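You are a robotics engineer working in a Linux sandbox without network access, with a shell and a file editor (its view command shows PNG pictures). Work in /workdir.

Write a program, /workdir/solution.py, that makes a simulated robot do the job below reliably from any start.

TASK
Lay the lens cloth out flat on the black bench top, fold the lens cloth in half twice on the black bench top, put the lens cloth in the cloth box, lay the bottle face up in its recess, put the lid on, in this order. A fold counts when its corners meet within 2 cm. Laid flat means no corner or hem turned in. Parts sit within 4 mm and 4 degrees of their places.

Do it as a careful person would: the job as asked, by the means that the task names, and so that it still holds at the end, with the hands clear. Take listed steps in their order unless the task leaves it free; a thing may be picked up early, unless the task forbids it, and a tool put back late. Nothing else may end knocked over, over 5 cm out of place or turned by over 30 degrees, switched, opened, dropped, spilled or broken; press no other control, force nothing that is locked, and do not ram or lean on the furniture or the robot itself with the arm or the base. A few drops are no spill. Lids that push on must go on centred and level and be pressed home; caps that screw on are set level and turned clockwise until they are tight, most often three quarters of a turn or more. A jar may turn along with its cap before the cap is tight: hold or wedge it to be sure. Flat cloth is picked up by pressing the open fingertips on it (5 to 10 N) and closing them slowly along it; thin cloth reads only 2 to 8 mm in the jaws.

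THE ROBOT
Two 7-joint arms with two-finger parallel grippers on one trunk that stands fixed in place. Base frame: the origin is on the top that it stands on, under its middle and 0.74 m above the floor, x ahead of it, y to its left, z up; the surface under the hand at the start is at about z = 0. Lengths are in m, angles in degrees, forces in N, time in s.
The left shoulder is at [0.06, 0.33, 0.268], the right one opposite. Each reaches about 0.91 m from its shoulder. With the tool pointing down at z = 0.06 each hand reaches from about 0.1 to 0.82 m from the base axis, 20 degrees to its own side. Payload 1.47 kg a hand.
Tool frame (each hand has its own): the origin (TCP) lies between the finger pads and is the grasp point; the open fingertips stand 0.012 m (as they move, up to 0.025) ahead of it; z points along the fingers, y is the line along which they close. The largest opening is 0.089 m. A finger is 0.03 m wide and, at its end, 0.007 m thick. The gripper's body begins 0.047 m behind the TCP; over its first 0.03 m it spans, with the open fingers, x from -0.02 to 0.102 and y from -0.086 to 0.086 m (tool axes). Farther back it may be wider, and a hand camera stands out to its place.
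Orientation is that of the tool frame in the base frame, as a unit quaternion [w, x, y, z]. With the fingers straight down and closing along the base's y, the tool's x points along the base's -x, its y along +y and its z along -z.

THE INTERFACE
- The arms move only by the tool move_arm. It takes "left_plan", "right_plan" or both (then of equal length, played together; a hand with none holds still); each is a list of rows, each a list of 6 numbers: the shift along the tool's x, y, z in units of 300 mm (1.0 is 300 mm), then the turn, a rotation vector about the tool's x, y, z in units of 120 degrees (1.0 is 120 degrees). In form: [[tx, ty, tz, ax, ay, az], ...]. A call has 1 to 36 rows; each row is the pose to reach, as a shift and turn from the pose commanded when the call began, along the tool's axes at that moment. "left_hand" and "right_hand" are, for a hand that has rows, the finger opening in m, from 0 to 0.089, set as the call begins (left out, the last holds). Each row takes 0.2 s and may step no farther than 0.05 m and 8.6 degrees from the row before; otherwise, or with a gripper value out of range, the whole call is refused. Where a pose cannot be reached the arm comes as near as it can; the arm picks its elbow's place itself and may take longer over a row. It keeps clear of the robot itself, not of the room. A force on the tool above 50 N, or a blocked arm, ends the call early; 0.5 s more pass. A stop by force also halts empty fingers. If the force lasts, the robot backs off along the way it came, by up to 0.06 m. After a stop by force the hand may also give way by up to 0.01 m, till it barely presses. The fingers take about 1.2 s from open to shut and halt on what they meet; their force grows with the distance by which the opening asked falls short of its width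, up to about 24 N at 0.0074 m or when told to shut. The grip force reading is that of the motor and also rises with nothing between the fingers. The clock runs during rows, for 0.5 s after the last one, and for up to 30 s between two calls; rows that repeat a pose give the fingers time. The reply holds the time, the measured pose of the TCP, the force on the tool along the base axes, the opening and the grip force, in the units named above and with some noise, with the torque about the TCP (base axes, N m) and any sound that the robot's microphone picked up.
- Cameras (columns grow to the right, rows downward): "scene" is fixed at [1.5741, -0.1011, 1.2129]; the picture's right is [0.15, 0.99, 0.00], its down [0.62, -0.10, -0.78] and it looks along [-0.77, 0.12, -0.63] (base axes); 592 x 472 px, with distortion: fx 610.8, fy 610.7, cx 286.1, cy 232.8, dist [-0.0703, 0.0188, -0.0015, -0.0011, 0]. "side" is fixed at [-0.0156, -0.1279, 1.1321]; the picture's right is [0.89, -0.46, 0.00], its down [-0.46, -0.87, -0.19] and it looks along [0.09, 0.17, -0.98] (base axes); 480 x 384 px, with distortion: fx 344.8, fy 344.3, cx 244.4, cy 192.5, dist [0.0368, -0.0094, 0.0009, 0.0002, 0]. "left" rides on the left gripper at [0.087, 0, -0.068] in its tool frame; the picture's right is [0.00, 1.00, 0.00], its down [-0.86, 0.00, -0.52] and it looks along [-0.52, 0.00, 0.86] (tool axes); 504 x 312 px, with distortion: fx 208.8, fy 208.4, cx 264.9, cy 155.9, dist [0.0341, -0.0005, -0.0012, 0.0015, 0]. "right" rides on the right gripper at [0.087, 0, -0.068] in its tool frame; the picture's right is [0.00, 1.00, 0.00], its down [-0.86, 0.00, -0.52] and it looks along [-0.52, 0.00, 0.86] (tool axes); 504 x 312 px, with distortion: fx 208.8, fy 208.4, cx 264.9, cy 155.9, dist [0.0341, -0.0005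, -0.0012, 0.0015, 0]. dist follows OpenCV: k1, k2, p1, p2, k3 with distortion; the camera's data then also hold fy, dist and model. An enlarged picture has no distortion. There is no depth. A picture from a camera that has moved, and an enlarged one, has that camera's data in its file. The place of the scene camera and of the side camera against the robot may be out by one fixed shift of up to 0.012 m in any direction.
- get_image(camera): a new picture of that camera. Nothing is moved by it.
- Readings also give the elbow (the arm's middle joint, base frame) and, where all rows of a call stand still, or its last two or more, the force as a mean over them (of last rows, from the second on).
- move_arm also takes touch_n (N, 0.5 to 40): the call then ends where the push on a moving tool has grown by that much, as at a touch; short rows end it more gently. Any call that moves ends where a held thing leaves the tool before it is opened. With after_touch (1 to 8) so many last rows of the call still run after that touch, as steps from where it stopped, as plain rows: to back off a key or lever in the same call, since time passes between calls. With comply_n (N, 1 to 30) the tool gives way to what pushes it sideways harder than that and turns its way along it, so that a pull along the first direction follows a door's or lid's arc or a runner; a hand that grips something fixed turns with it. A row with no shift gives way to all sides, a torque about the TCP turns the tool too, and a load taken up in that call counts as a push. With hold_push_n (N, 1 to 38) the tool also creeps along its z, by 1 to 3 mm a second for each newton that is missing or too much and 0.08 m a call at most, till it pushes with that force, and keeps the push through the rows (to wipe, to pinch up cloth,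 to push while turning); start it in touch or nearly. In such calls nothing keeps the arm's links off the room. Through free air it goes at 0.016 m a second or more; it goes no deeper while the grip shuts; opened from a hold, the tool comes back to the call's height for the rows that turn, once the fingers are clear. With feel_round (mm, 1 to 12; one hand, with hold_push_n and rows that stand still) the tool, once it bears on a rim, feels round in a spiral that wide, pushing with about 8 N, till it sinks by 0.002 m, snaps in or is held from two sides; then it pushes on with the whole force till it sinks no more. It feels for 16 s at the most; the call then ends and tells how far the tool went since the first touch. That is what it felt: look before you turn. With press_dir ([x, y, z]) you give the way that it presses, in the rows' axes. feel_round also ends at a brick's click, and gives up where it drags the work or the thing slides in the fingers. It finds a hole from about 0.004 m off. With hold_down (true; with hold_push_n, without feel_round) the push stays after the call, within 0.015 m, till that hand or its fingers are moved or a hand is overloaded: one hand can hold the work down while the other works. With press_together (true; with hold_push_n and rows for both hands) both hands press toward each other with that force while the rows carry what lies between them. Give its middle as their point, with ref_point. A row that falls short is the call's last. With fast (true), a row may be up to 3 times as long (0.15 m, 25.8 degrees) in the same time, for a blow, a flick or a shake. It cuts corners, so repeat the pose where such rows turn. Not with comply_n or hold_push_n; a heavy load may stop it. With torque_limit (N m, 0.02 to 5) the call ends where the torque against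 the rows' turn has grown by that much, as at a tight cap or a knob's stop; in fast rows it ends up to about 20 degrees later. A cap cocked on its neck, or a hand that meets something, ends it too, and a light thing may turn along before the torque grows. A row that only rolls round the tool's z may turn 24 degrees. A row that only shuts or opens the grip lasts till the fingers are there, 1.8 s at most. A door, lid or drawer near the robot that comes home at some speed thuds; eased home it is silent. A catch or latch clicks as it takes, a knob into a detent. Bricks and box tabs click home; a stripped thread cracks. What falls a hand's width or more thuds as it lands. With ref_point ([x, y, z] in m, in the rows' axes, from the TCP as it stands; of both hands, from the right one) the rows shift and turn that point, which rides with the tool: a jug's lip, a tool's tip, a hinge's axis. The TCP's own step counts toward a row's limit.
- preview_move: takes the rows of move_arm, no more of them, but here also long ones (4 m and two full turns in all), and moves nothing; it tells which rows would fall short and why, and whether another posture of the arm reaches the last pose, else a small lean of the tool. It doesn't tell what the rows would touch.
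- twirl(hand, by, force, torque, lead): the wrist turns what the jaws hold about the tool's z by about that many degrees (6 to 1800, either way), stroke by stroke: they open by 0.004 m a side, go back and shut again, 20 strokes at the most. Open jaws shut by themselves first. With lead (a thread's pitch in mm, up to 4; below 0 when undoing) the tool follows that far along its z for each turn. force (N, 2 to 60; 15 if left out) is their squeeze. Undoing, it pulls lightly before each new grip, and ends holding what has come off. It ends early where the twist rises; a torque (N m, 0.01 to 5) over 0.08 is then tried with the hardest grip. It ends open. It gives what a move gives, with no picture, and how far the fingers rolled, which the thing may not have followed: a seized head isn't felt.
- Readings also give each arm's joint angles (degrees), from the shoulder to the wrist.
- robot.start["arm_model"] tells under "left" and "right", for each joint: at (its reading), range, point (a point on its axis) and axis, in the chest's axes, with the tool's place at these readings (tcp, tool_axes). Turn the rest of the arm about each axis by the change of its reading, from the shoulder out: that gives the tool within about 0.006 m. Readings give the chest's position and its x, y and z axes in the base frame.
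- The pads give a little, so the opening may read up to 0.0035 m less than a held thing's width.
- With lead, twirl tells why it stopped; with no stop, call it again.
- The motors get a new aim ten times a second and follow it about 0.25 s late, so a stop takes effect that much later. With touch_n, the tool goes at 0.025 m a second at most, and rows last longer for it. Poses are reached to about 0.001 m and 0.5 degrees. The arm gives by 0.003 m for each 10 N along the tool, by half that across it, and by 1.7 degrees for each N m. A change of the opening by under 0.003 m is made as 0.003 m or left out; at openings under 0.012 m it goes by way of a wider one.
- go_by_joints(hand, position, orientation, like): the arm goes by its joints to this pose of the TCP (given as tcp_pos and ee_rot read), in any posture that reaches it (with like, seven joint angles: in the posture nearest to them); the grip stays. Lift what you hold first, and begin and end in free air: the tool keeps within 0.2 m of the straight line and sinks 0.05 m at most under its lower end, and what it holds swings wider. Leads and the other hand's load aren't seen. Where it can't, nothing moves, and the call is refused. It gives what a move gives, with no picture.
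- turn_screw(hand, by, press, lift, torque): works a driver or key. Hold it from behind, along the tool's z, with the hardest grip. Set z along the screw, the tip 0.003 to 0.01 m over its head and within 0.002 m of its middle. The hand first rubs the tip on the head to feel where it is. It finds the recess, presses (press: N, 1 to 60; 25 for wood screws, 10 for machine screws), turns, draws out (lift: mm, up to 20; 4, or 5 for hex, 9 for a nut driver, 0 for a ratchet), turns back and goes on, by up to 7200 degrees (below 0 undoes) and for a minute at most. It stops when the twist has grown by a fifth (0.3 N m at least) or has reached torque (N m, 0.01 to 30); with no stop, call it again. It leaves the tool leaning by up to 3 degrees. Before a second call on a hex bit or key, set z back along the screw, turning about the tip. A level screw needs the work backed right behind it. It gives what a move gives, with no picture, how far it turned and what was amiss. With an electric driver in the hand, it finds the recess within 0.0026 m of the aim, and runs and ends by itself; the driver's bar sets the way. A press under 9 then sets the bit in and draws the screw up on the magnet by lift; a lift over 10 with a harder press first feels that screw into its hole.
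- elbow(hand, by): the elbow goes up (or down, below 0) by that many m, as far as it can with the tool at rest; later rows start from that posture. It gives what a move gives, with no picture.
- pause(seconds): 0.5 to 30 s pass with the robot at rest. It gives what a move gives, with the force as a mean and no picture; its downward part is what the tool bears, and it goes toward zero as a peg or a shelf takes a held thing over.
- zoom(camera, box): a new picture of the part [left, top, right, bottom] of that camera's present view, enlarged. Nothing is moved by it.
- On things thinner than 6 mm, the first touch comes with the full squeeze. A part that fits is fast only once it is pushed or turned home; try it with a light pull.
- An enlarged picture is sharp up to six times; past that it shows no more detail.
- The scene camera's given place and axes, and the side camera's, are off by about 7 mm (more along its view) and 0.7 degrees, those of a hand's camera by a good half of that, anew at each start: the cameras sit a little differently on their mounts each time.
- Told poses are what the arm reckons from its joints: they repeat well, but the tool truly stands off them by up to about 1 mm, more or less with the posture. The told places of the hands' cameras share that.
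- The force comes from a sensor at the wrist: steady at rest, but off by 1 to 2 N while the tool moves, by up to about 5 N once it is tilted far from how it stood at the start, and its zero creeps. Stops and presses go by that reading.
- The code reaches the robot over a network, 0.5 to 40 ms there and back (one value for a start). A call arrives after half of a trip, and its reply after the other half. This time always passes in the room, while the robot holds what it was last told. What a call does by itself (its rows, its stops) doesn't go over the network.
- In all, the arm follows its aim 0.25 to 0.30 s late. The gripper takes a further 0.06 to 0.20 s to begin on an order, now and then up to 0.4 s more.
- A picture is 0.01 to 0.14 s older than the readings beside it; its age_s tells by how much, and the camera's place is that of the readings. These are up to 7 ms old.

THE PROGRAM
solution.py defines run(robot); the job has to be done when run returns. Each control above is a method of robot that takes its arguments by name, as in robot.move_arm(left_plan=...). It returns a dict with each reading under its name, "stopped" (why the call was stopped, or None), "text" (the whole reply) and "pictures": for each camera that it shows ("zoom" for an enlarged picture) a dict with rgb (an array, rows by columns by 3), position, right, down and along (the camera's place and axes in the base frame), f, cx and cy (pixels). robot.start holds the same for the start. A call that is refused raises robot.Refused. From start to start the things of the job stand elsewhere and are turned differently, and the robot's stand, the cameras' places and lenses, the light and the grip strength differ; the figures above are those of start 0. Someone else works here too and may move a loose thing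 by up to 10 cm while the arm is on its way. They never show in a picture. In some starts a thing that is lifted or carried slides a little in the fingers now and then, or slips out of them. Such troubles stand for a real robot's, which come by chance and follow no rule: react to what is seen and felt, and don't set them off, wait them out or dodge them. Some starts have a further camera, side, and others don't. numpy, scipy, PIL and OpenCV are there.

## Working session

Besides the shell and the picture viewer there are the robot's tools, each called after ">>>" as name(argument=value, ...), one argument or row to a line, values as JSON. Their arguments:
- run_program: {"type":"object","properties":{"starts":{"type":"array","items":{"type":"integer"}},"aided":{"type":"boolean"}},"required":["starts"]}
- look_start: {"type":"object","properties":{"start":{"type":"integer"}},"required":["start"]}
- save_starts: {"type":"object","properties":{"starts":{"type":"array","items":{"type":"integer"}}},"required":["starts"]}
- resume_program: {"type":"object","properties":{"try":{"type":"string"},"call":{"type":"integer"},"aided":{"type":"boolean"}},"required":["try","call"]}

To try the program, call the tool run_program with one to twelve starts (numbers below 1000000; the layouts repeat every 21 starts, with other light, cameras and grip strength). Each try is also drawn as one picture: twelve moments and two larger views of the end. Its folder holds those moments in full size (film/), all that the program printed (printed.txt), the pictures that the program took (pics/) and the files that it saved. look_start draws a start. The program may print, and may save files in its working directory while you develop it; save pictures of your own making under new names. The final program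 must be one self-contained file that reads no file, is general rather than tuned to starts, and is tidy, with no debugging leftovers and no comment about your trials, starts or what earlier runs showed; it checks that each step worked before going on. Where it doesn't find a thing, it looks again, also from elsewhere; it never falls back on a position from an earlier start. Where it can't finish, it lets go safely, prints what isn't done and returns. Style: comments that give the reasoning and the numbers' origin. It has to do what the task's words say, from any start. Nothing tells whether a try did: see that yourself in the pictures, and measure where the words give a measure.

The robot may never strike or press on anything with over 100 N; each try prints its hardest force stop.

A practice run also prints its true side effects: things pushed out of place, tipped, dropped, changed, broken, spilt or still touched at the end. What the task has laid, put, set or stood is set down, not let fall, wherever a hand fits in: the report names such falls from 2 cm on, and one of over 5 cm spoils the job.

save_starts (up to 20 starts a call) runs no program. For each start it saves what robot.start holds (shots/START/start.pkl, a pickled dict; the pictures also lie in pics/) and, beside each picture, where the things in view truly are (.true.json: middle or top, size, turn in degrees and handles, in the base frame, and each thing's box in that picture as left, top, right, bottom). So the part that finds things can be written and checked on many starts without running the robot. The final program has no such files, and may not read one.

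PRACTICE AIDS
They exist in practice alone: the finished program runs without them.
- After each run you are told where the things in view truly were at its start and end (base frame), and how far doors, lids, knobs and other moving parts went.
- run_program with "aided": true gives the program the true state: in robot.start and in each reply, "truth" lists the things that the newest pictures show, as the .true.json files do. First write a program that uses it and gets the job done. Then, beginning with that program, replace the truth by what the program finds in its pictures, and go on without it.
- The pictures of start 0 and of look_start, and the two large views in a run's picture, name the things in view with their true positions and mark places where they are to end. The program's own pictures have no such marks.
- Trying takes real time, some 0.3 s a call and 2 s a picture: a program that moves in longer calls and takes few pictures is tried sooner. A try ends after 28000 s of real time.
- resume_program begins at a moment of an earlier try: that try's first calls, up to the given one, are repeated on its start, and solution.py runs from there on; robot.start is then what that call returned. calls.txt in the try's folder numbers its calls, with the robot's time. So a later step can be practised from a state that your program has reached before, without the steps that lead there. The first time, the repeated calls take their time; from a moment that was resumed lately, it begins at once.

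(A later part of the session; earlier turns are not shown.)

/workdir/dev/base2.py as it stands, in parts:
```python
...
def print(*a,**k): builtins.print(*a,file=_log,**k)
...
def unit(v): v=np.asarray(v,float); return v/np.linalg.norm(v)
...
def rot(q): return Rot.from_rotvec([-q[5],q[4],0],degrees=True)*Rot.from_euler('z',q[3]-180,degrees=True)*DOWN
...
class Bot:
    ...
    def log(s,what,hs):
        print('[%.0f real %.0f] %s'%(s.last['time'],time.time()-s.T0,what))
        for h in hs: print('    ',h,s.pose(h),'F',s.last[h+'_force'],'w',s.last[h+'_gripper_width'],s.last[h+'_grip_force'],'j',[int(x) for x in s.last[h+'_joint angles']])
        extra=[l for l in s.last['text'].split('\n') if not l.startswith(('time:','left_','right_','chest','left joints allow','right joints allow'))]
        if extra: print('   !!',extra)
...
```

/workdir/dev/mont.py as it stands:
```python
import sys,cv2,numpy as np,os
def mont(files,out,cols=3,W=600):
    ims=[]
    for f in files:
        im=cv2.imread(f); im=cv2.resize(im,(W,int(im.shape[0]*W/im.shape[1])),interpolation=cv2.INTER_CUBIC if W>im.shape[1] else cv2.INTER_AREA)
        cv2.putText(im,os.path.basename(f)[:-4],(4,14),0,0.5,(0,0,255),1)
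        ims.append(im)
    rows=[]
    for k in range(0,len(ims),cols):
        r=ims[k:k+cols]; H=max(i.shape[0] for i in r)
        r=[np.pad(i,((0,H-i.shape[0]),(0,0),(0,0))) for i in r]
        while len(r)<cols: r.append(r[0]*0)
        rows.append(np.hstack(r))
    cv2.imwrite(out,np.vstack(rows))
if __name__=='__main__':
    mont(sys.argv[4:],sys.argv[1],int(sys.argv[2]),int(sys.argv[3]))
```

>>> run_program(
  starts=[19,2,5,14,1,3,7,20],
  aided=true,
)

```text
start 19: the program ran to its end; ended at 93 s after 57 calls; force stops 0; side effects: pressed on wally+ with the arm or base; picture: runs/008_start19/film.png
truly, at the start (base frame, m): lens cloth middle [0.311, 0.031, 0.017], its own corners [[0.355, -0.031, 0.001], [0.276, 0.034, 0.003], [0.219, 0.134, 0.001], [0.371, 0.099, 0.001]], 22% lying open; black bench top top [0.165, 0.03, 0.0], turned 90.0 degrees; cloth box top [0.343, 0.38, 0.004], turned 90.0 degrees; cleaner bottle middle [0.076, -0.133, 0.014], turned -148.0 degrees; box lid middle [0.282, -0.42, 0.019], turned 90.0 degrees; cloth box middle [0.305, 0.38, 0.025], turned 90.0 degrees
truly, at the end (base frame, m): lens cloth middle [0.253, -0.152, 0.015], its own corners [[0.235, -0.173, 0.001], [0.239, -0.075, 0.001], [0.398, -0.076, 0.015], [0.273, -0.241, 0.001]], 34% lying open; black bench top top [0.165, 0.03, 0.0], turned 90.0 degrees; cloth box top [0.343, 0.38, 0.004], turned 90.0 degrees; cleaner bottle middle [-0.017, -0.154, 0.014], turned -148.0 degrees; box lid middle [0.282, -0.42, 0.019], turned 90.0 degrees; cloth box middle [0.305, 0.38, 0.025], turned 90.0 degrees
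kite 0 len 0.272 angle 98
kite 1 len 0.342 angle 105
kite 2 len 0.434 angle 110
tri len 0.429 angle 143
0.34

start 2: the program ran to its end; ended at 87 s after 57 calls; force stops 1, the hardest at 55 N; side effects: none; picture: runs/008_start2/film.png
truly, at the start (base frame, m): lens cloth middle [0.244, 0.02, 0.02], its own corners [[0.269, -0.047, 0.001], [0.246, 0.034, 0.001], [0.214, 0.162, 0.001], [0.307, 0.046, 0.001]], 20% lying open; black bench top top [0.165, 0.03, 0.0], turned 90.0 degrees; cloth box top [0.343, 0.38, 0.004], turned 90.0 degrees; cleaner bottle middle [0.023, -0.206, 0.014], turned -93.0 degrees; box lid middle [0.331, -0.409, 0.019], turned 87.0 degrees; cloth box middle [0.305, 0.38, 0.025], turned 90.0 degrees
truly, at the end (base frame, m): lens cloth middle [0.212, 0.137, 0.017], its own corners [[0.267, -0.023, 0.001], [0.179, 0.189, 0.007], [0.107, 0.087, 0.003], [0.173, 0.118, 0.001]], 28% lying open; black bench top top [0.165, 0.03, 0.0], turned 90.0 degrees; cloth box top [0.343, 0.38, 0.004], turned 90.0 degrees; cleaner bottle middle [0.023, -0.206, 0.014], turned -93.0 degrees; box lid middle [0.331, -0.409, 0.019], turned 87.0 degrees; cloth box middle [0.305, 0.38, 0.025], turned 90.0 degrees
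kite 0 len 0.317 angle 113
kite 1 len 0.301 angle 118
kite 2 len 0.362 angle 93
tri len 0.182 angle 82
0.28

start 5: the program ran to its end; ended at 48 s after 34 calls; force stops 0; side effects: pressed on wally+ with the arm or base; picture: runs/008_start5/film.png
truly, at the start (base frame, m): lens cloth middle [0.212, 0.088, 0.022], its own corners [[0.271, 0.034, 0.001], [0.192, 0.08, 0.001], [0.086, 0.146, 0.001], [0.159, 0.085, 0.005]], 20% lying open; black bench top top [0.165, 0.03, 0.0], turned 90.0 degrees; cloth box top [0.343, 0.38, 0.004], turned 90.0 degrees; cleaner bottle middle [0.127, -0.17, 0.014], turned -157.0 degrees; box lid middle [0.344, -0.381, 0.019], turned -168.0 degrees; cloth box middle [0.305, 0.38, 0.025], turned 90.0 degrees
truly, at the end (base frame, m): lens cloth middle [0.197, 0.098, 0.015], its own corners [[0.277, 0.063, 0.001], [0.182, 0.071, 0.001], [0.045, 0.133, 0.001], [0.121, 0.106, 0.018]], 24% lying open; black bench top top [0.165, 0.03, 0.0], turned 90.0 degrees; cloth box top [0.343, 0.38, 0.004], turned 90.0 degrees; cleaner bottle middle [0.127, -0.17, 0.014], turned -157.0 degrees; box lid middle [0.344, -0.381, 0.019], turned -168.0 degrees; cloth box middle [0.305, 0.38, 0.025], turned 90.0 degrees
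kite 0 len 0.468 angle 31
tri len 0.351 angle 29
0.24

start 14: the program ran to its end; ended at 85 s after 57 calls; force stops 0; side effects: pressed on wally+ with the arm or base; picture: runs/008_start14/film.png
truly, at the start (base frame, m): lens cloth middle [0.254, 0.035, 0.023], its own corners [[0.308, -0.017, 0.001], [0.246, 0.016, 0.001], [0.186, 0.137, 0.002], [0.216, 0.011, 0.029]], 19% lying open; black bench top top [0.165, 0.03, 0.0], turned 90.0 degrees; cloth box top [0.343, 0.38, 0.004], turned 90.0 degrees; cleaner bottle middle [0.072, -0.174, 0.014], turned -77.0 degrees; box lid middle [0.343, -0.341, 0.019], turned -178.0 degrees; cloth box middle [0.305, 0.38, 0.025], turned 90.0 degrees
truly, at the end (base frame, m): lens cloth middle [0.25, -0.061, 0.018], its own corners [[0.179, -0.095, 0.001], [0.251, -0.05, 0.001], [0.28, -0.031, 0.001], [0.355, -0.067, 0.001]], 31% lying open; black bench top top [0.165, 0.03, 0.0], turned 90.0 degrees; cloth box top [0.343, 0.38, 0.004], turned 90.0 degrees; cleaner bottle middle [0.072, -0.174, 0.014], turned -77.0 degrees; box lid middle [0.343, -0.341, 0.019], turned -178.0 degrees; cloth box middle [0.305, 0.38, 0.025], turned 90.0 degrees
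kite 0 len 0.280 angle 116
kite 1 len 0.345 angle 107
kite 2 len 0.438 angle 103
tri len 0.272 angle 175
0.31

start 1: the program ran to its end; ended at 86 s after 57 calls; force stops 1, the hardest at 63 N; side effects: pressed on wally+ with the arm or base; picture: runs/008_start1/film.png
truly, at the start (base frame, m): lens cloth middle [0.234, -0.017, 0.021], its own corners [[0.276, -0.08, 0.001], [0.208, -0.026, 0.001], [0.163, 0.104, 0.001], [0.221, -0.018, 0.063]], 18% lying open; black bench top top [0.165, 0.03, 0.0], turned 90.0 degrees; cloth box top [0.343, 0.38, 0.004], turned 90.0 degrees; cleaner bottle middle [0.036, -0.148, 0.014], turned -133.0 degrees; box lid middle [0.333, -0.354, 0.019], turned -161.0 degrees; cloth box middle [0.305, 0.38, 0.025], turned 90.0 degrees
truly, at the end (base frame, m): lens cloth middle [0.228, 0.003, 0.018], its own corners [[0.144, -0.043, 0.001], [0.245, -0.095, 0.001], [0.266, 0.175, 0.011], [0.22, 0.02, 0.001]], 27% lying open; black bench top top [0.165, 0.03, 0.0], turned 90.0 degrees; cloth box top [0.343, 0.38, 0.004], turned 90.0 degrees; cleaner bottle middle [0.036, -0.148, 0.014], turned -133.0 degrees; box lid middle [0.333, -0.354, 0.019], turned -161.0 degrees; cloth box middle [0.305, 0.38, 0.025], turned 90.0 degrees
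kite 0 len 0.265 angle 132
kite 1 len 0.312 angle 67
kite 2 len 0.364 angle 157
tri len 0.182 angle 164
0.27

start 3: the program ran to its end; ended at 65 s after 38 calls; force stops 0; side effects: pressed on wally+ with the arm or base; picture: runs/008_start3/film.png
truly, at the start (base frame, m): lens cloth middle [0.309, -0.167, 0.02], its own corners [[0.348, -0.232, 0.001], [0.278, -0.173, 0.011], [0.236, -0.047, 0.001], [0.305, -0.158, 0.071]], 19% lying open; black bench top top [0.165, -0.17, 0.0], turned 90.0 degrees; cloth box top [0.343, 0.18, 0.004], turned 90.0 degrees; cleaner bottle middle [0.108, -0.567, 0.014], turned 136.0 degrees; box lid middle [0.371, -0.488, 0.019], turned -172.0 degrees; cloth box middle [0.305, 0.18, 0.025], turned 90.0 degrees; red tape gun middle [0.302, -1.043, 0.029], turned -175.0 degrees
truly, at the end (base frame, m): lens cloth middle [0.363, -0.113, 0.013], its own corners [[0.394, -0.261, 0.029], [0.413, -0.054, 0.002], [0.352, 0.082, 0.029], [0.296, -0.131, 0.009]], 30% lying open; black bench top top [0.165, -0.17, 0.0], turned 90.0 degrees; cloth box top [0.336, 0.222, 0.004], turned 96.0 degrees; cleaner bottle middle [0.108, -0.567, 0.014], turned 136.0 degrees; box lid middle [0.371, -0.488, 0.019], turned -172.0 degrees; yellow test lead middle [0.373, 0.586, 0.003]; yellow lead plug middle [0.253, 0.564, 0.006], turned 90.0 degrees; cloth box middle [0.299, 0.219, 0.025], turned 96.0 degrees; yellow lead plug middle [0.253, 0.608, 0.006], turned 90.0 degrees
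kite 0 len 0.334 angle 110
kite 1 len 0.305 angle 101
kite 2 len 0.359 angle 114

start 7: the program ran to its end; ended at 64 s after 38 calls; force stops 1, the hardest at 50 N; side effects: pressed on wally+ with the arm or base; picture: runs/008_start7/film.png
truly, at the start (base frame, m): lens cloth middle [0.247, -0.172, 0.018], its own corners [[0.288, -0.225, 0.001], [0.217, -0.185, 0.002], [0.144, -0.077, 0.001], [0.309, -0.113, 0.001]], 23% lying open; black bench top top [0.165, -0.17, 0.0], turned 90.0 degrees; cloth box top [0.343, 0.18, 0.004], turned 90.0 degrees; cleaner bottle middle [0.08, -0.568, 0.014], turned -36.0 degrees; box lid middle [0.346, -0.543, 0.019], turned 18.0 degrees; cloth box middle [0.305, 0.18, 0.025], turned 90.0 degrees
truly, at the end (base frame, m): lens cloth middle [0.354, -0.133, 0.009], its own corners [[0.337, -0.206, 0.001], [0.325, -0.11, 0.001], [0.354, 0.086, 0.012], [0.425, -0.204, 0.001]], 37% lying open; black bench top top [0.165, -0.17, 0.0], turned 90.0 degrees; cloth box top [0.336, 0.222, 0.004], turned 95.0 degrees; cleaner bottle middle [0.08, -0.568, 0.014], turned -36.0 degrees; box lid middle [0.346, -0.543, 0.019], turned 18.0 degrees; yellow test lead middle [0.373, 0.586, 0.003]; yellow lead plug middle [0.253, 0.564, 0.006], turned 90.0 degrees; cloth box middle [0.298, 0.218, 0.025], turned 95.0 degrees; yellow lead plug middle [0.253, 0.608, 0.006], turned 90.0 degrees; white lead plug middle [0.253, 0.674, 0.006], turned 90.0 degrees; white test lead middle [0.373, 0.696, 0.003]; white lead plug middle [0.253, 0.718, 0.006], turned 90.0 degrees
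kite 0 len 0.351 angle 111
kite 1 len 0.319 angle 97
kite 2 len 0.358 angle 123

start 20: the program crashed; ended at 35 s after 24 calls; force stops 1, the hardest at 50 N; side effects: lens cloth is still touched; pressed on wally+ with the arm or base; picture: runs/008_start20/film.png
truly, at the start (base frame, m): lens cloth middle [0.278, -0.141, 0.02], its own corners [[0.316, -0.208, 0.001], [0.248, -0.148, 0.001], [0.176, -0.042, 0.001], [0.246, -0.15, 0.035]], 19% lying open; black bench top top [0.165, -0.17, 0.0], turned 90.0 degrees; cloth box top [0.343, 0.18, 0.004], turned 90.0 degrees; cleaner bottle middle [0.051, -0.566, 0.014], turned 157.0 degrees; box lid middle [0.331, -0.604, 0.019], turned 110.0 degrees; cloth box middle [0.305, 0.18, 0.025], turned 90.0 degrees
truly, at the end (base frame, m): lens cloth middle [0.371, -0.266, 0.016], its own corners [[0.379, -0.329, 0.001], [0.384, -0.239, 0.003], [0.403, -0.129, 0.008], [0.363, -0.244, 0.005]], 24% lying open; black bench top top [0.165, -0.17, 0.0], turned 90.0 degrees; cloth box top [0.341, 0.205, 0.004], turned 94.0 degrees; cleaner bottle middle [0.051, -0.566, 0.014], turned 157.0 degrees; box lid middle [0.331, -0.604, 0.019], turned 110.0 degrees; cloth box middle [0.304, 0.203, 0.025], turned 94.0 degrees
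kite 0 len 0.302 angle 145
Traceback (most recent call last):
  File "solution.py", line 173, in run
    pic=top(b,g,(0.35,ye-sg*0.32),0.4); o=outline(pic); A=b.pose(h)[:2]
                                          ~~~~~~~^^^^^
  File "solution.py", line 119, in outline
    c=max(cs,key=cv2.contourArea)[:,0]; o=onplane(pic,c,z)
      ~~~^^^^^^^^^^^^^^^^^^^^^^^^
ValueError: max() iterable argument is empty
```

```bash
cd /workdir; python3 dev/mont.py tmp/a.png 8 250 runs/008_start{19,2,14,1}/s0*.png; grep -B3 '!!' runs/008_start{1,20}/log.txt | grep -v "stops so far: ., the hardest at .* N'\]" | cut -c14-250 | grep -B3 -E "stopped|reach" | head -60
```

```text
t1/log.txt-     left [0.36  0.42  0.299 0.229 0.114 0.115] F [0.0, -0.2, 0.0] w 0.0888 0.0 j [-16, -32, 0, 134, 0, 77, -16]
t1/log.txt-[9 real 6] move3
t1/log.txt-     right [  0.254  -0.114   0.257   6.334 -10.41    1.148] F [-0.4, -0.1, -0.1] w 0.0888 0.1 j [25, -47, 23, 149, 9, 68, 33]
t1/log.txt:   !! ['the right upper arm leant on something, up to 90 N', 'hardest press of base, trunk or arm so far: 88 N', 'stops so far: 1', 'stopped in row 3 (right hand): the arm was blocked (upper arm on something outside); the comm
t1/log.txt-   cloth [[0.276, -0.08, 0.001], [0.208, -0.026, 0.001], [0.163, 0.104, 0.001], [0.221, -0.018, 0.063]] 0.18 top 0.063
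t1/log.txt-[11 real 7] move3
t1/log.txt-     right [ 0.28  -0.181  0.266  5.174 -8.289  0.429] F [0.1, 0.4, 0.1] w 0.0888 0.1 j [27, -50, 8, 151, 1, 71, 28]
t1/log.txt:   !! ['the right upper arm leant on something, up to 24 N', 'hardest press of base, trunk or arm so far: 88 N', 'stops so far: 2', 'stopped in row 3 (right hand): the arm was blocked; the commanded pose is now the measured on
t1/log.txt-[13 real 8] move4
t1/log.txt-     left [ 0.291  0.262  0.185 -9.642  1.179 -1.02 ] F [0.3, -0.2, 0.0] w 0.0348 0.1 j [-1, -47, 16, 160, 12, 67, -4]
t1/log.txt:   !! ['the left upper arm leant on something, up to 76 N', 'hardest press of base, trunk or arm so far: 88 N', 'stops so far: 3', 'stopped in row 4 (left hand): the arm was blocked (upper arm on something outside); the comman
--
t1/log.txt:   !! ['hardest press of base, trunk or arm so far: 88 N', 'stops so far: 3']
t1/log.txt-[20 real 26] move14
t1/log.txt-     left [ 0.296 -0.081  0.303 -7.918  0.919 -1.673] F [2.5, -4.5, 2.1] w 0.0019 27.4 j [3, 0, 57, 103, 0, 77, 52]
t1/log.txt:   !! ['left hand out of reach, approached as far as the arm can: row 11 (row 11: the arm would meet the other arm; short by 0.037 m and 1.0 degrees)', 'hardest press of base, trunk or arm so far: 88 N', 'stops so far: 4, the 
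--
t1/log.txt-     right [ 0.349 -0.22   0.045 -0.115 -0.115  0.   ] F [0.1, 0.5, 1.3] w 0.0029 27.9 j [6, -8, 15, 161, 4, 26, 17]
t1/log.txt-[41 real 80] move3
t1/log.txt-     left [ 0.337  0.24   0.304  0.345 -9.868 -0.489] F [0.0, -0.2, 0.0] w 0.0883 0.0 j [-10, -50, 21, 143, 15, 74, 2]
t1/log.txt:   !! ['the left upper arm leant on something, up to 137 N', 'hardest press of base, trunk or arm so far: 135 N', 'stops so far: 5, the hardest at 63 N', 'stopped in row 3 (left hand): the arm was blocked (upper arm on somethi
--
t1/log.txt-     left [ 0.351  0.21   0.045  0.115 -0.115  0.229] F [0.2, 0.1, 0.9] w 0.0016 27.9 j [-6, -7, 30, 160, 9, 26, 15]
t1/log.txt-[59 real 121] move3
t1/log.txt-     right [  0.336  -0.236   0.304  -0.46  -10.551   0.96 ] F [0.1, 0.1, -0.1] w 0.0888 0.0 j [3, -47, 13, 144, 6, 72, 12]
t1/log.txt:   !! ['the right upper arm leant on something, up to 79 N', 'hardest press of base, trunk or arm so far: 135 N', 'stops so far: 6, the hardest at 63 N', 'stopped in row 3 (right hand): the arm was blocked (upper arm on someth
--
t1/log.txt-[67 real 148] move13
t1/log.txt-     left [ 0.288  0.188  0.26  32.992  0.736  0.338] F [0.1, 0.0, -0.3] w 0.0016 27.2 j [-2, -47, 25, 146, 19, 79, 44]
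t1/log.txt-     right [  0.276  -0.132   0.261 -25.766  -0.137  -0.086] F [0.0, -0.6, 0.3] w 0.0 21.2 j [8, -42, 26, 143, 18, 76, 50]
t1/log.txt:   !! ['the left upper arm leant on something, up to 70 N', 'hardest press of base, trunk or arm so far: 135 N', 'stops so far: 7, the hardest at 63 N', 'stopped in row 12 (left hand): the arm was blocked (upper arm on somethi
--
t1/log.txt-[68 real 152] move11
t1/log.txt-     left [ 0.278  0.185  0.263 36.616  0.399  0.253] F [0.6, -0.1, 0.2] w 0.0016 27.6 j [-2, -49, 26, 146, 20, 81, 48]
t1/log.txt-     right [  0.27   -0.134   0.264 -31.576  -0.283  -0.158] F [0.2, 0.0, 0.5] w 0.0 20.6 j [7, -44, 27, 143, 19, 77, 54]
t1/log.txt:   !! ['the left upper arm leant on something, up to 39 N', 'hardest press of base, trunk or arm so far: 135 N', 'stops so far: 8, the hardest at 63 N', 'stopped in row 3 (left hand): the arm was blocked (upper arm on somethin
--
t1/log.txt-[81 real 185] move24
t1/log.txt-     left [ 0.268  0.175  0.178 43.433  0.937  0.743] F [0.0, 0.0, 0.0] w 0.0016 27.7 j [4, -46, 28, 158, 23, 66, 58]
t1/log.txt-     right [ 0.225 -0.022  0.178 43.539 -0.064 -0.149] F [-0.3, 0.0, 0.3] w 0.0024 27.9 j [26, -24, 34, 145, 16, 55, 4]
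t1/log.txt:   !! ['the left upper arm leant on something, up to 78 N', 'hardest press of base, trunk or arm so far: 135 N', 'stops so far: 9, the hardest at 63 N', 'stopped in row 12 (left hand): the arm was blocked (upper arm on somethi
--
t1/log.txt-[82 real 195] move25
t1/log.txt-     left [ 0.26   0.175  0.19  45.434  1.815  1.008] F [0.2, 0.0, -0.1] w 0.0016 28.4 j [10, -46, 23, 158, 19, 68, 64]
t1/log.txt-     right [ 0.223 -0.033  0.194 32.268 -0.235 -0.426] F [-0.2, -0.3, 0.1] w 0.0024 28.5 j [24, -28, 33, 145, 18, 59, 13]
t1/log.txt:   !! ['the left upper arm leant on something, up to 70 N', 'hardest press of base, trunk or arm so far: 135 N', 'stops so far: 10, the hardest at 63 N', 'stopped in row 4 (left hand): the arm was blocked (upper arm on somethi
--
t20/log.txt-     left [0.359 0.42  0.3   0.115 0.229 0.115] F [0.1, -0.1, 0.1] w 0.0887 0.0 j [-16, -32, 0, 134, 0, 78, -16]
t20/log.txt-[8 real 6] move2
t20/log.txt-     right [ 0.279 -0.18   0.248  5.857 -7.013  0.215] F [0.1, -0.2, 2.0] w 0.0887 0.1 j [22, -49, 12, 153, 6, 69, 23]
t20/log.txt:   !! ['the right upper arm leant on something, up to 268 N', 'hardest press of base, trunk or arm so far: 263 N', 'stops so far: 1', 'stopped in row 2 (right hand): the arm was blocked (upper arm on something outside); the c
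t20/log.txt-   cloth [[0.316, -0.208, 0.001], [0.248, -0.148, 0.001], [0.176, -0.042, 0.001], [0.246, -0.15, 0.035]] 0.19 top 0.054
t20/log.txt-[8 real 8] move3
t20/log.txt-     right [ 0.276 -0.198  0.234  5.049 -4.911  2.078] F [0.4, -0.2, -0.2] w 0.0887 0.0 j [18, -50, 13, 155, 6, 70, 20]
t20/log.txt:   !! ['the right upper arm leant on something, up to 31 N', 'hardest press of base, trunk or arm so far: 263 N', 'stops so far: 2', 'stopped in row 2 (right hand): the arm was blocked (upper arm on something outside); the co
--
t20/log.txt:   !! ['the right upper arm leant on something, up to 8 N', 'hardest press of base, trunk or arm so far: 263 N', 'stops so far: 2']
t20/log.txt-[16 real 22] move14
t20/log.txt-     left [ 0.282 -0.092  0.187 -3.211 -1.475  4.627] F [-2.5, 6.5, 1.3] w 0.0 22.6 j [-18, 3, 81, 124, -3, 50, 61]
t20/log.txt:   !! ['left hand out of reach, approached as far as the arm can: row 6 (row 6: the arm would meet the other arm; short by 0.011 m and 0.0 degrees)', 'the right upper arm leant on something, up to 105 N', 'hardest press of ba
```

View /workdir/tmp/a.png

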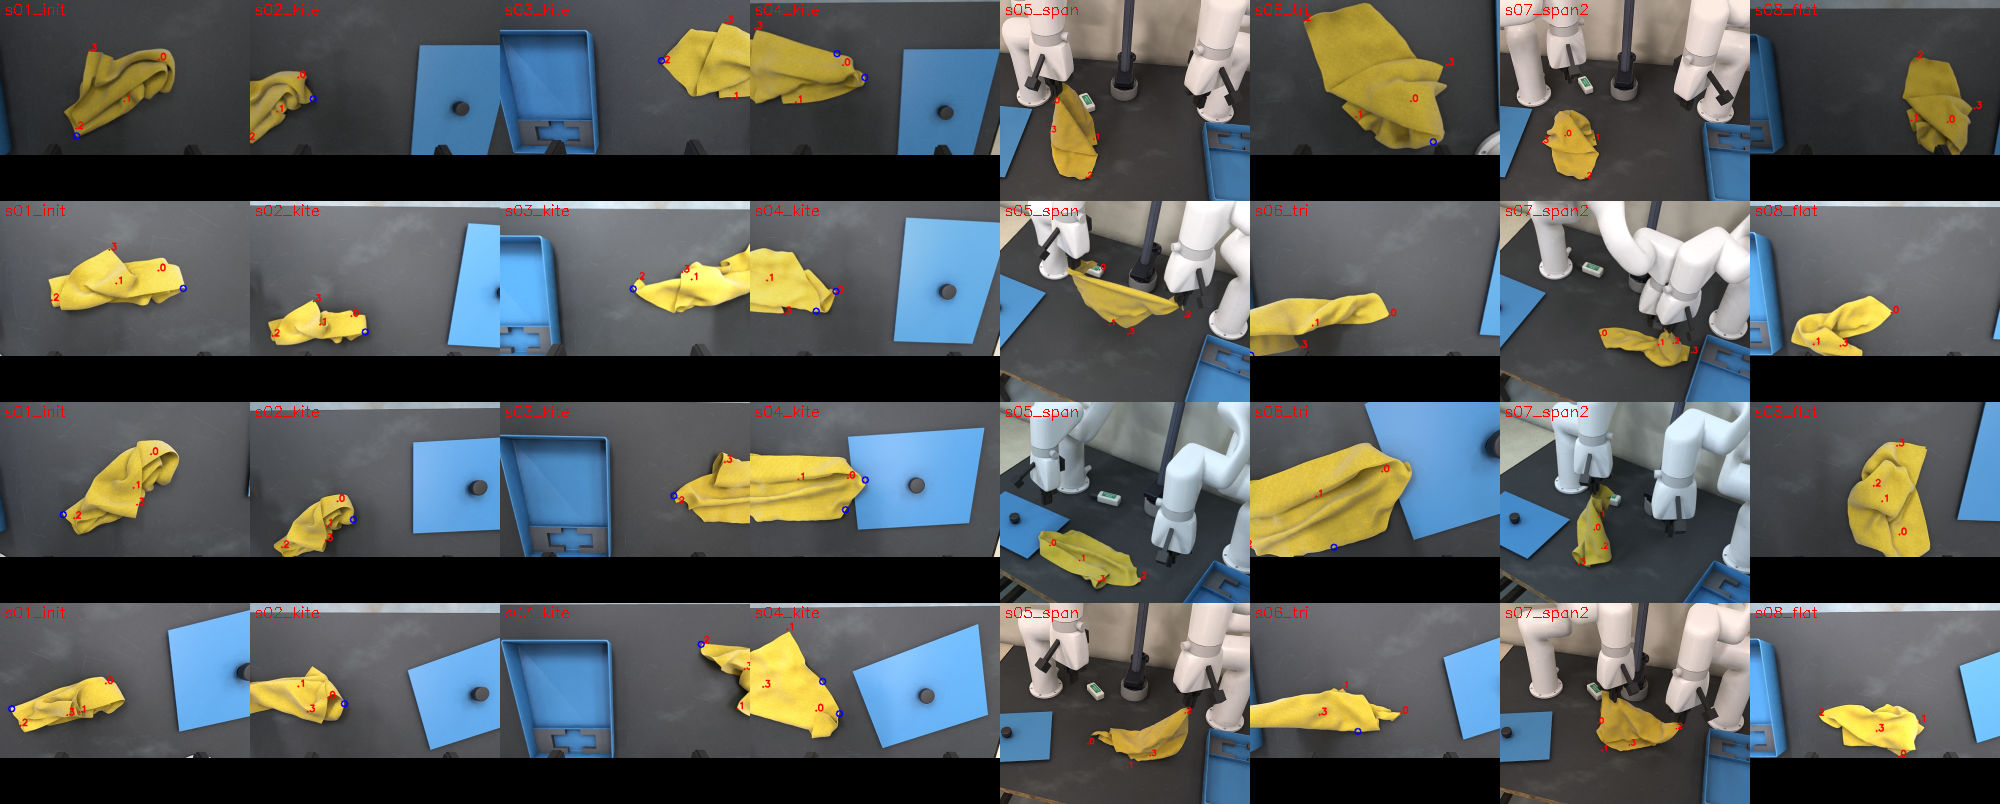

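View /workdir/runs/008_start3/film.png

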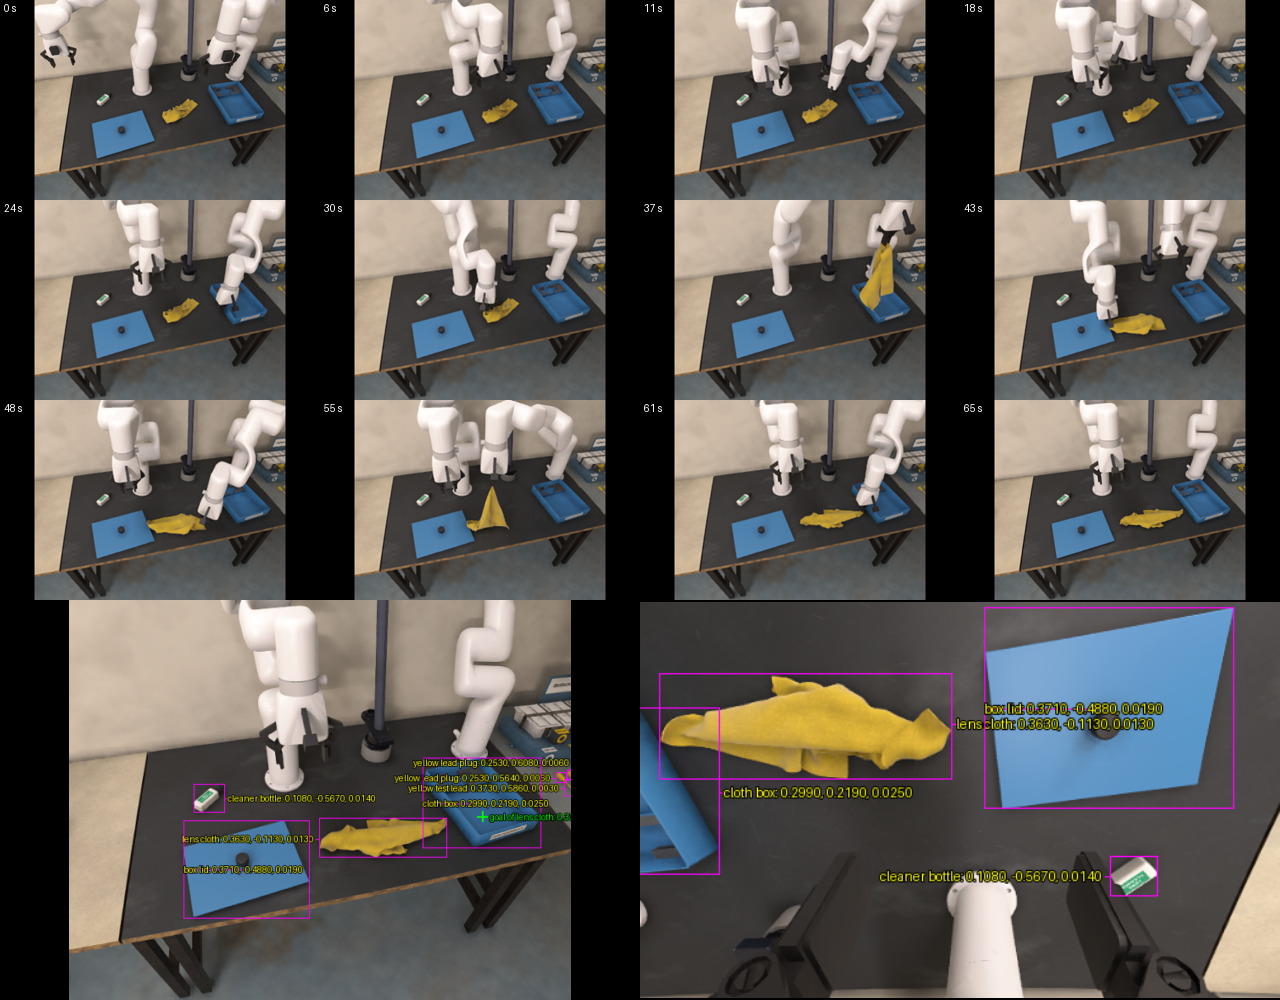

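```bash
cd /workdir; cat > dev/kin.py <<'EOF'
import pickle,numpy as np,re,sys,os
os.chdir('/workdir/tmp')
exec(open('/workdir/dev/base2.py').read()); print=say
st=pickle.load(open('/workdir/shots/19/start.pkl','rb'))
def rodr(a,t):
    K=np.array([[0,-a[2],a[1]],[a[2],0,-a[0]],[-a[1],a[0],0]]); return np.eye(3)+np.sin(t)*K+(1-np.cos(t))*K@K
def fk(m,j):
    R=np.eye(3); t=np.array([0,0,0.268]); pts=[];axs=[]
    for i in range(7):
        p=np.array(m['point'][i]); a=unit(m['axis'][i])
        pts.append(R@p+t); axs.append(R@a)
        Q=rodr(a,np.radians(j[i]-m['at'][i])); t=t+R@(p-Q@p); R=R@Q
    return R@np.array(m['tcp'])+t, R@np.array(m['tool_axes']).T, np.array(pts), np.array(axs)
def track(m,j,path,W=np.ones(7)):
    j=np.array(j,float)
    for q in path:
        Rt=rot(q).as_matrix()
        for it in range(3):
            p,R,pts,axs=fk(m,j)
            e=np.r_[q[:3]-p,Rot.from_matrix(Rt@R.T).as_rotvec()]
            J=np.vstack([np.cross(axs,p-pts).T,axs.T])
            j+=np.degrees(W*(J.T@np.linalg.solve((J*W)@J.T+1e-6*np.eye(6),e)))
    return j
def parse(f):
    out=[];cur=None
    for l in open(f):
        if l.startswith('['): cur=dict(what=l.split()[-1],bad=False); out.append(cur)
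        mm=re.match(r'\s+(left|right) \[(.*?)\].* j \[(.*)\]',l)
        if mm: cur[mm[1]]=(np.array(mm[2].split(),float),np.array(mm[3].split(','),float))
        if 'leant' in l or 'out of reach' in l or 'stopped in' in l: cur['bad']=True
    return out
if __name__=='__main__':
    print(fk(st['arm_model']['left'],[14,-33,0,135,0,78,0])[2])
    for f in ['/workdir/runs/008_start19/log.txt']:
        last={}
        for c in parse(f):
            for h in ('left','right'):
                if h in c:
                    q,j=c[h]
                    if h in last and c['what']!='joints' and not c['bad'] and np.abs(j-last[h][1]).max()>15:
                        q0,j0=last[h]; path=[q0+(q-q0)*t for t in np.linspace(0,1,15)]
                        print(h,c['what'],j0,j,np.round(track(st['arm_model'][h],j0,path)))
                    last[h]=(q,j)
EOF
python3 dev/kin.py
```

```text
[[ 0.06   0.33   0.268]
 [ 0.06   0.33   0.268]
 [-0.095  0.369  0.514]
 [-0.052  0.358  0.542]
 [ 0.289  0.273  0.547]
 [ 0.289  0.273  0.547]
 [ 0.362  0.255  0.45 ]]
right move3 [ 14. -33.   0. 135.   0.  78.   0.] [ 15. -26.  50. 137.   4.  51.  61.] [ 15. -27.  51. 138.   4.  52.  62.]
right move5 [ 15. -26.  50. 137.   4.  51.  61.] [  6. -35. -17. 134. -10.  79.  -5.] [  8. -35. -18. 134. -11.  80.  -5.]
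left move7 [-16. -32.   0. 135.   0.  77. -16.] [ 40. -30.  15. 171.  12.  39. -70.] [ 40. -31.  16. 171.  13.  39. -71.]
left move2 [ 40. -30.  15. 171.  12.  39. -70.] [ 39. -15.  17. 172.  11.  21. -69.] [ 40. -15.  17. 173.  12.  22. -70.]
left move13 [ 54.  41.  25.  24. -18. 116.  56.] [ 17.  -7.   4. 160.   1.  26.  21.] [-312. -341.  329.  850. -164.  -35.  185.]
left move1 [ 17.  -7.   5. 160.   1.  26.  22.] [ 18. -24.   4. 155.   2.  47.  20.] [ 18. -24.   5. 156.   2.  48.  21.]
left move3 [ 18. -24.   4. 155.   2.  47.  20.] [  4. -33. -16. 134.  -9.  78.  -7.] [  5. -34. -17. 134. -10.  79.  -7.]
right move3 [ 15. -50.  10. 146.   2.  72.  23.] [  8.  -3.  40. 147.   3.  35.  71.] [  8.  -4.  41. 148.   4.  36.  72.]
right move13 [ 51.  42.  37.  24. -27. 117.  69.] [ -8.  -8.  31. 161.  10.  26.  13.] [ -7.  -8.  29. 161.   9.  26.  14.]
left move3 [ 13. -49.  14. 145.   4.  71.  22.] [  8.   0.  24. 143.   0.  35.  33.] [  9.   1.  25. 144.  -0.  35.  33.]
left move4 [  9.  -3.  26. 139.   2.  43.  33.] [  4.  -7.  18. 160.   5.  26.  18.] [  5.  -7.  19. 161.   6.  26.  18.]
right move5 [ -8. -49.  19. 144.  13.  74.   3.] [  4.   0.  21. 145.   0.  35. -49.] [  3.  -1.  23. 145.   0.  36. -50.]
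right move7 [  6. -44.  36. 156.  25.  60.  42.] [ 99. -95. -64. 181. -64.  95.  -3.] [ 52. -67.  13. 187.  14.  60. -54.]
left move3 [ 11. -42.  25. 164.  21.  59.  70.] [  4. -34. -16. 134.  -9.  78.  -7.] [  5. -35. -17. 135.  -9.  79.  -7.]
right move3 [108. -71. -53. 164. -50.  81.  86.] [132. -35. -48. 121. -44.  85.  94.] [132. -35. -48. 121. -44.  85.  94.]
```

```bash
cd /workdir; cat > dev/k2.py <<'EOF'
exec(open('/workdir/dev/kin.py').read().split("if __name__")[0])
import glob
HAND=np.array([[0,0,0,.03],[0,.04,-.055,.035],[0,-.04,-.055,.035],[0,0,-.10,.058],[0,0,-.17,.048],[0,0,-.247,.052],[.087,0,-.068,.028]])
def balls(h,j):
    p,R,pts,axs=fk(st['arm_model'][h],j)
    S,U,E,W=pts[0],pts[2],pts[3],pts[4]
    arm=[np.r_[S-[0,0,z],.07] for z in (0,.08,.16,.24)]+[np.r_[S+(U-S)*t,.06] for t in (.3,.6,.9)]+[np.r_[E+(W-E)*t,.06] for t in (0,.25,.5,.75,1)]
    return np.vstack([arm,np.c_[p+HAND[:,:3]@R.T,HAND[:,3]]])
def gap(a,b):
    d=np.linalg.norm(a[:,None,:3]-b[None,:,:3],axis=2)-a[:,None,3]-b[None,:,3]
    return round(d.min(),3),np.unravel_index(d.argmin(),d.shape)
w=[]
for f in glob.glob('/workdir/runs/008*/log.txt')+['/workdir/runs/006_start19/printed.txt']:
    J={}
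    for l in open(f):
        mm=re.match(r'\s+(left|right) \[(.*?)\].* j \[(.*)\]',l)
        if mm: J[mm[1]]=np.array(mm[3].split(','),float)
        for h in J:
            if f'the {h} upper arm leant' in l and 'stopped' in l: w.append(round(fk(st['arm_model'][h],J[h])[2][2][0],3))
        if 'other arm' in l: print(gap(balls('left',J['left']),balls('right',J['right'])),'hand on' in l)
        if "robot's body" in l and '!!' in l: print('body',J)
print(sorted(w))
EOF
python3 dev/k2.py | sed 's/np.int64//g; s/np.float64//g'
```

```text
((0.003), ((1), (18))) False
((-0.031), ((13), (15))) True
((-0.009), ((16), (14))) False
((-0.016), ((16), (14))) False
((-0.024), ((16), (14))) False
((-0.017), ((13), (18))) False
((-0.015), ((12), (18))) False
((-0.025), ((12), (18))) True
((-0.022), ((15), (14))) True
((-0.019), ((13), (18))) True
((-0.006), ((13), (14))) True
((-0.007), ((13), (14))) True
((-0.003), ((15), (15))) True
[(-0.171), (-0.171), (-0.168), (-0.167), (-0.167), (-0.167), (-0.167), (-0.166), (-0.161), (-0.161), (-0.161), (-0.16), (-0.16), (-0.16), (-0.16), (-0.159), (-0.158), (-0.158), (-0.158), (-0.157), (-0.157), (-0.157), (-0.157), (-0.156), (-0.156), (-0.156), (-0.154), (-0.154), (-0.154), (-0.154), (-0.154), (-0.154), (-0.154), (-0.154), (-0.152), (-0.152), (-0.152), (-0.151), (-0.151), (-0.151), (-0.15), (-0.15), (-0.15), (-0.148), (-0.148), (-0.147), (-0.146), (-0.145), (-0.145), (-0.145), (-0.142), (-0.14), (-0.135), (-0.134), (-0.132), (-0.131), (-0.129), (-0.129), (-0.129), (-0.121)]
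```

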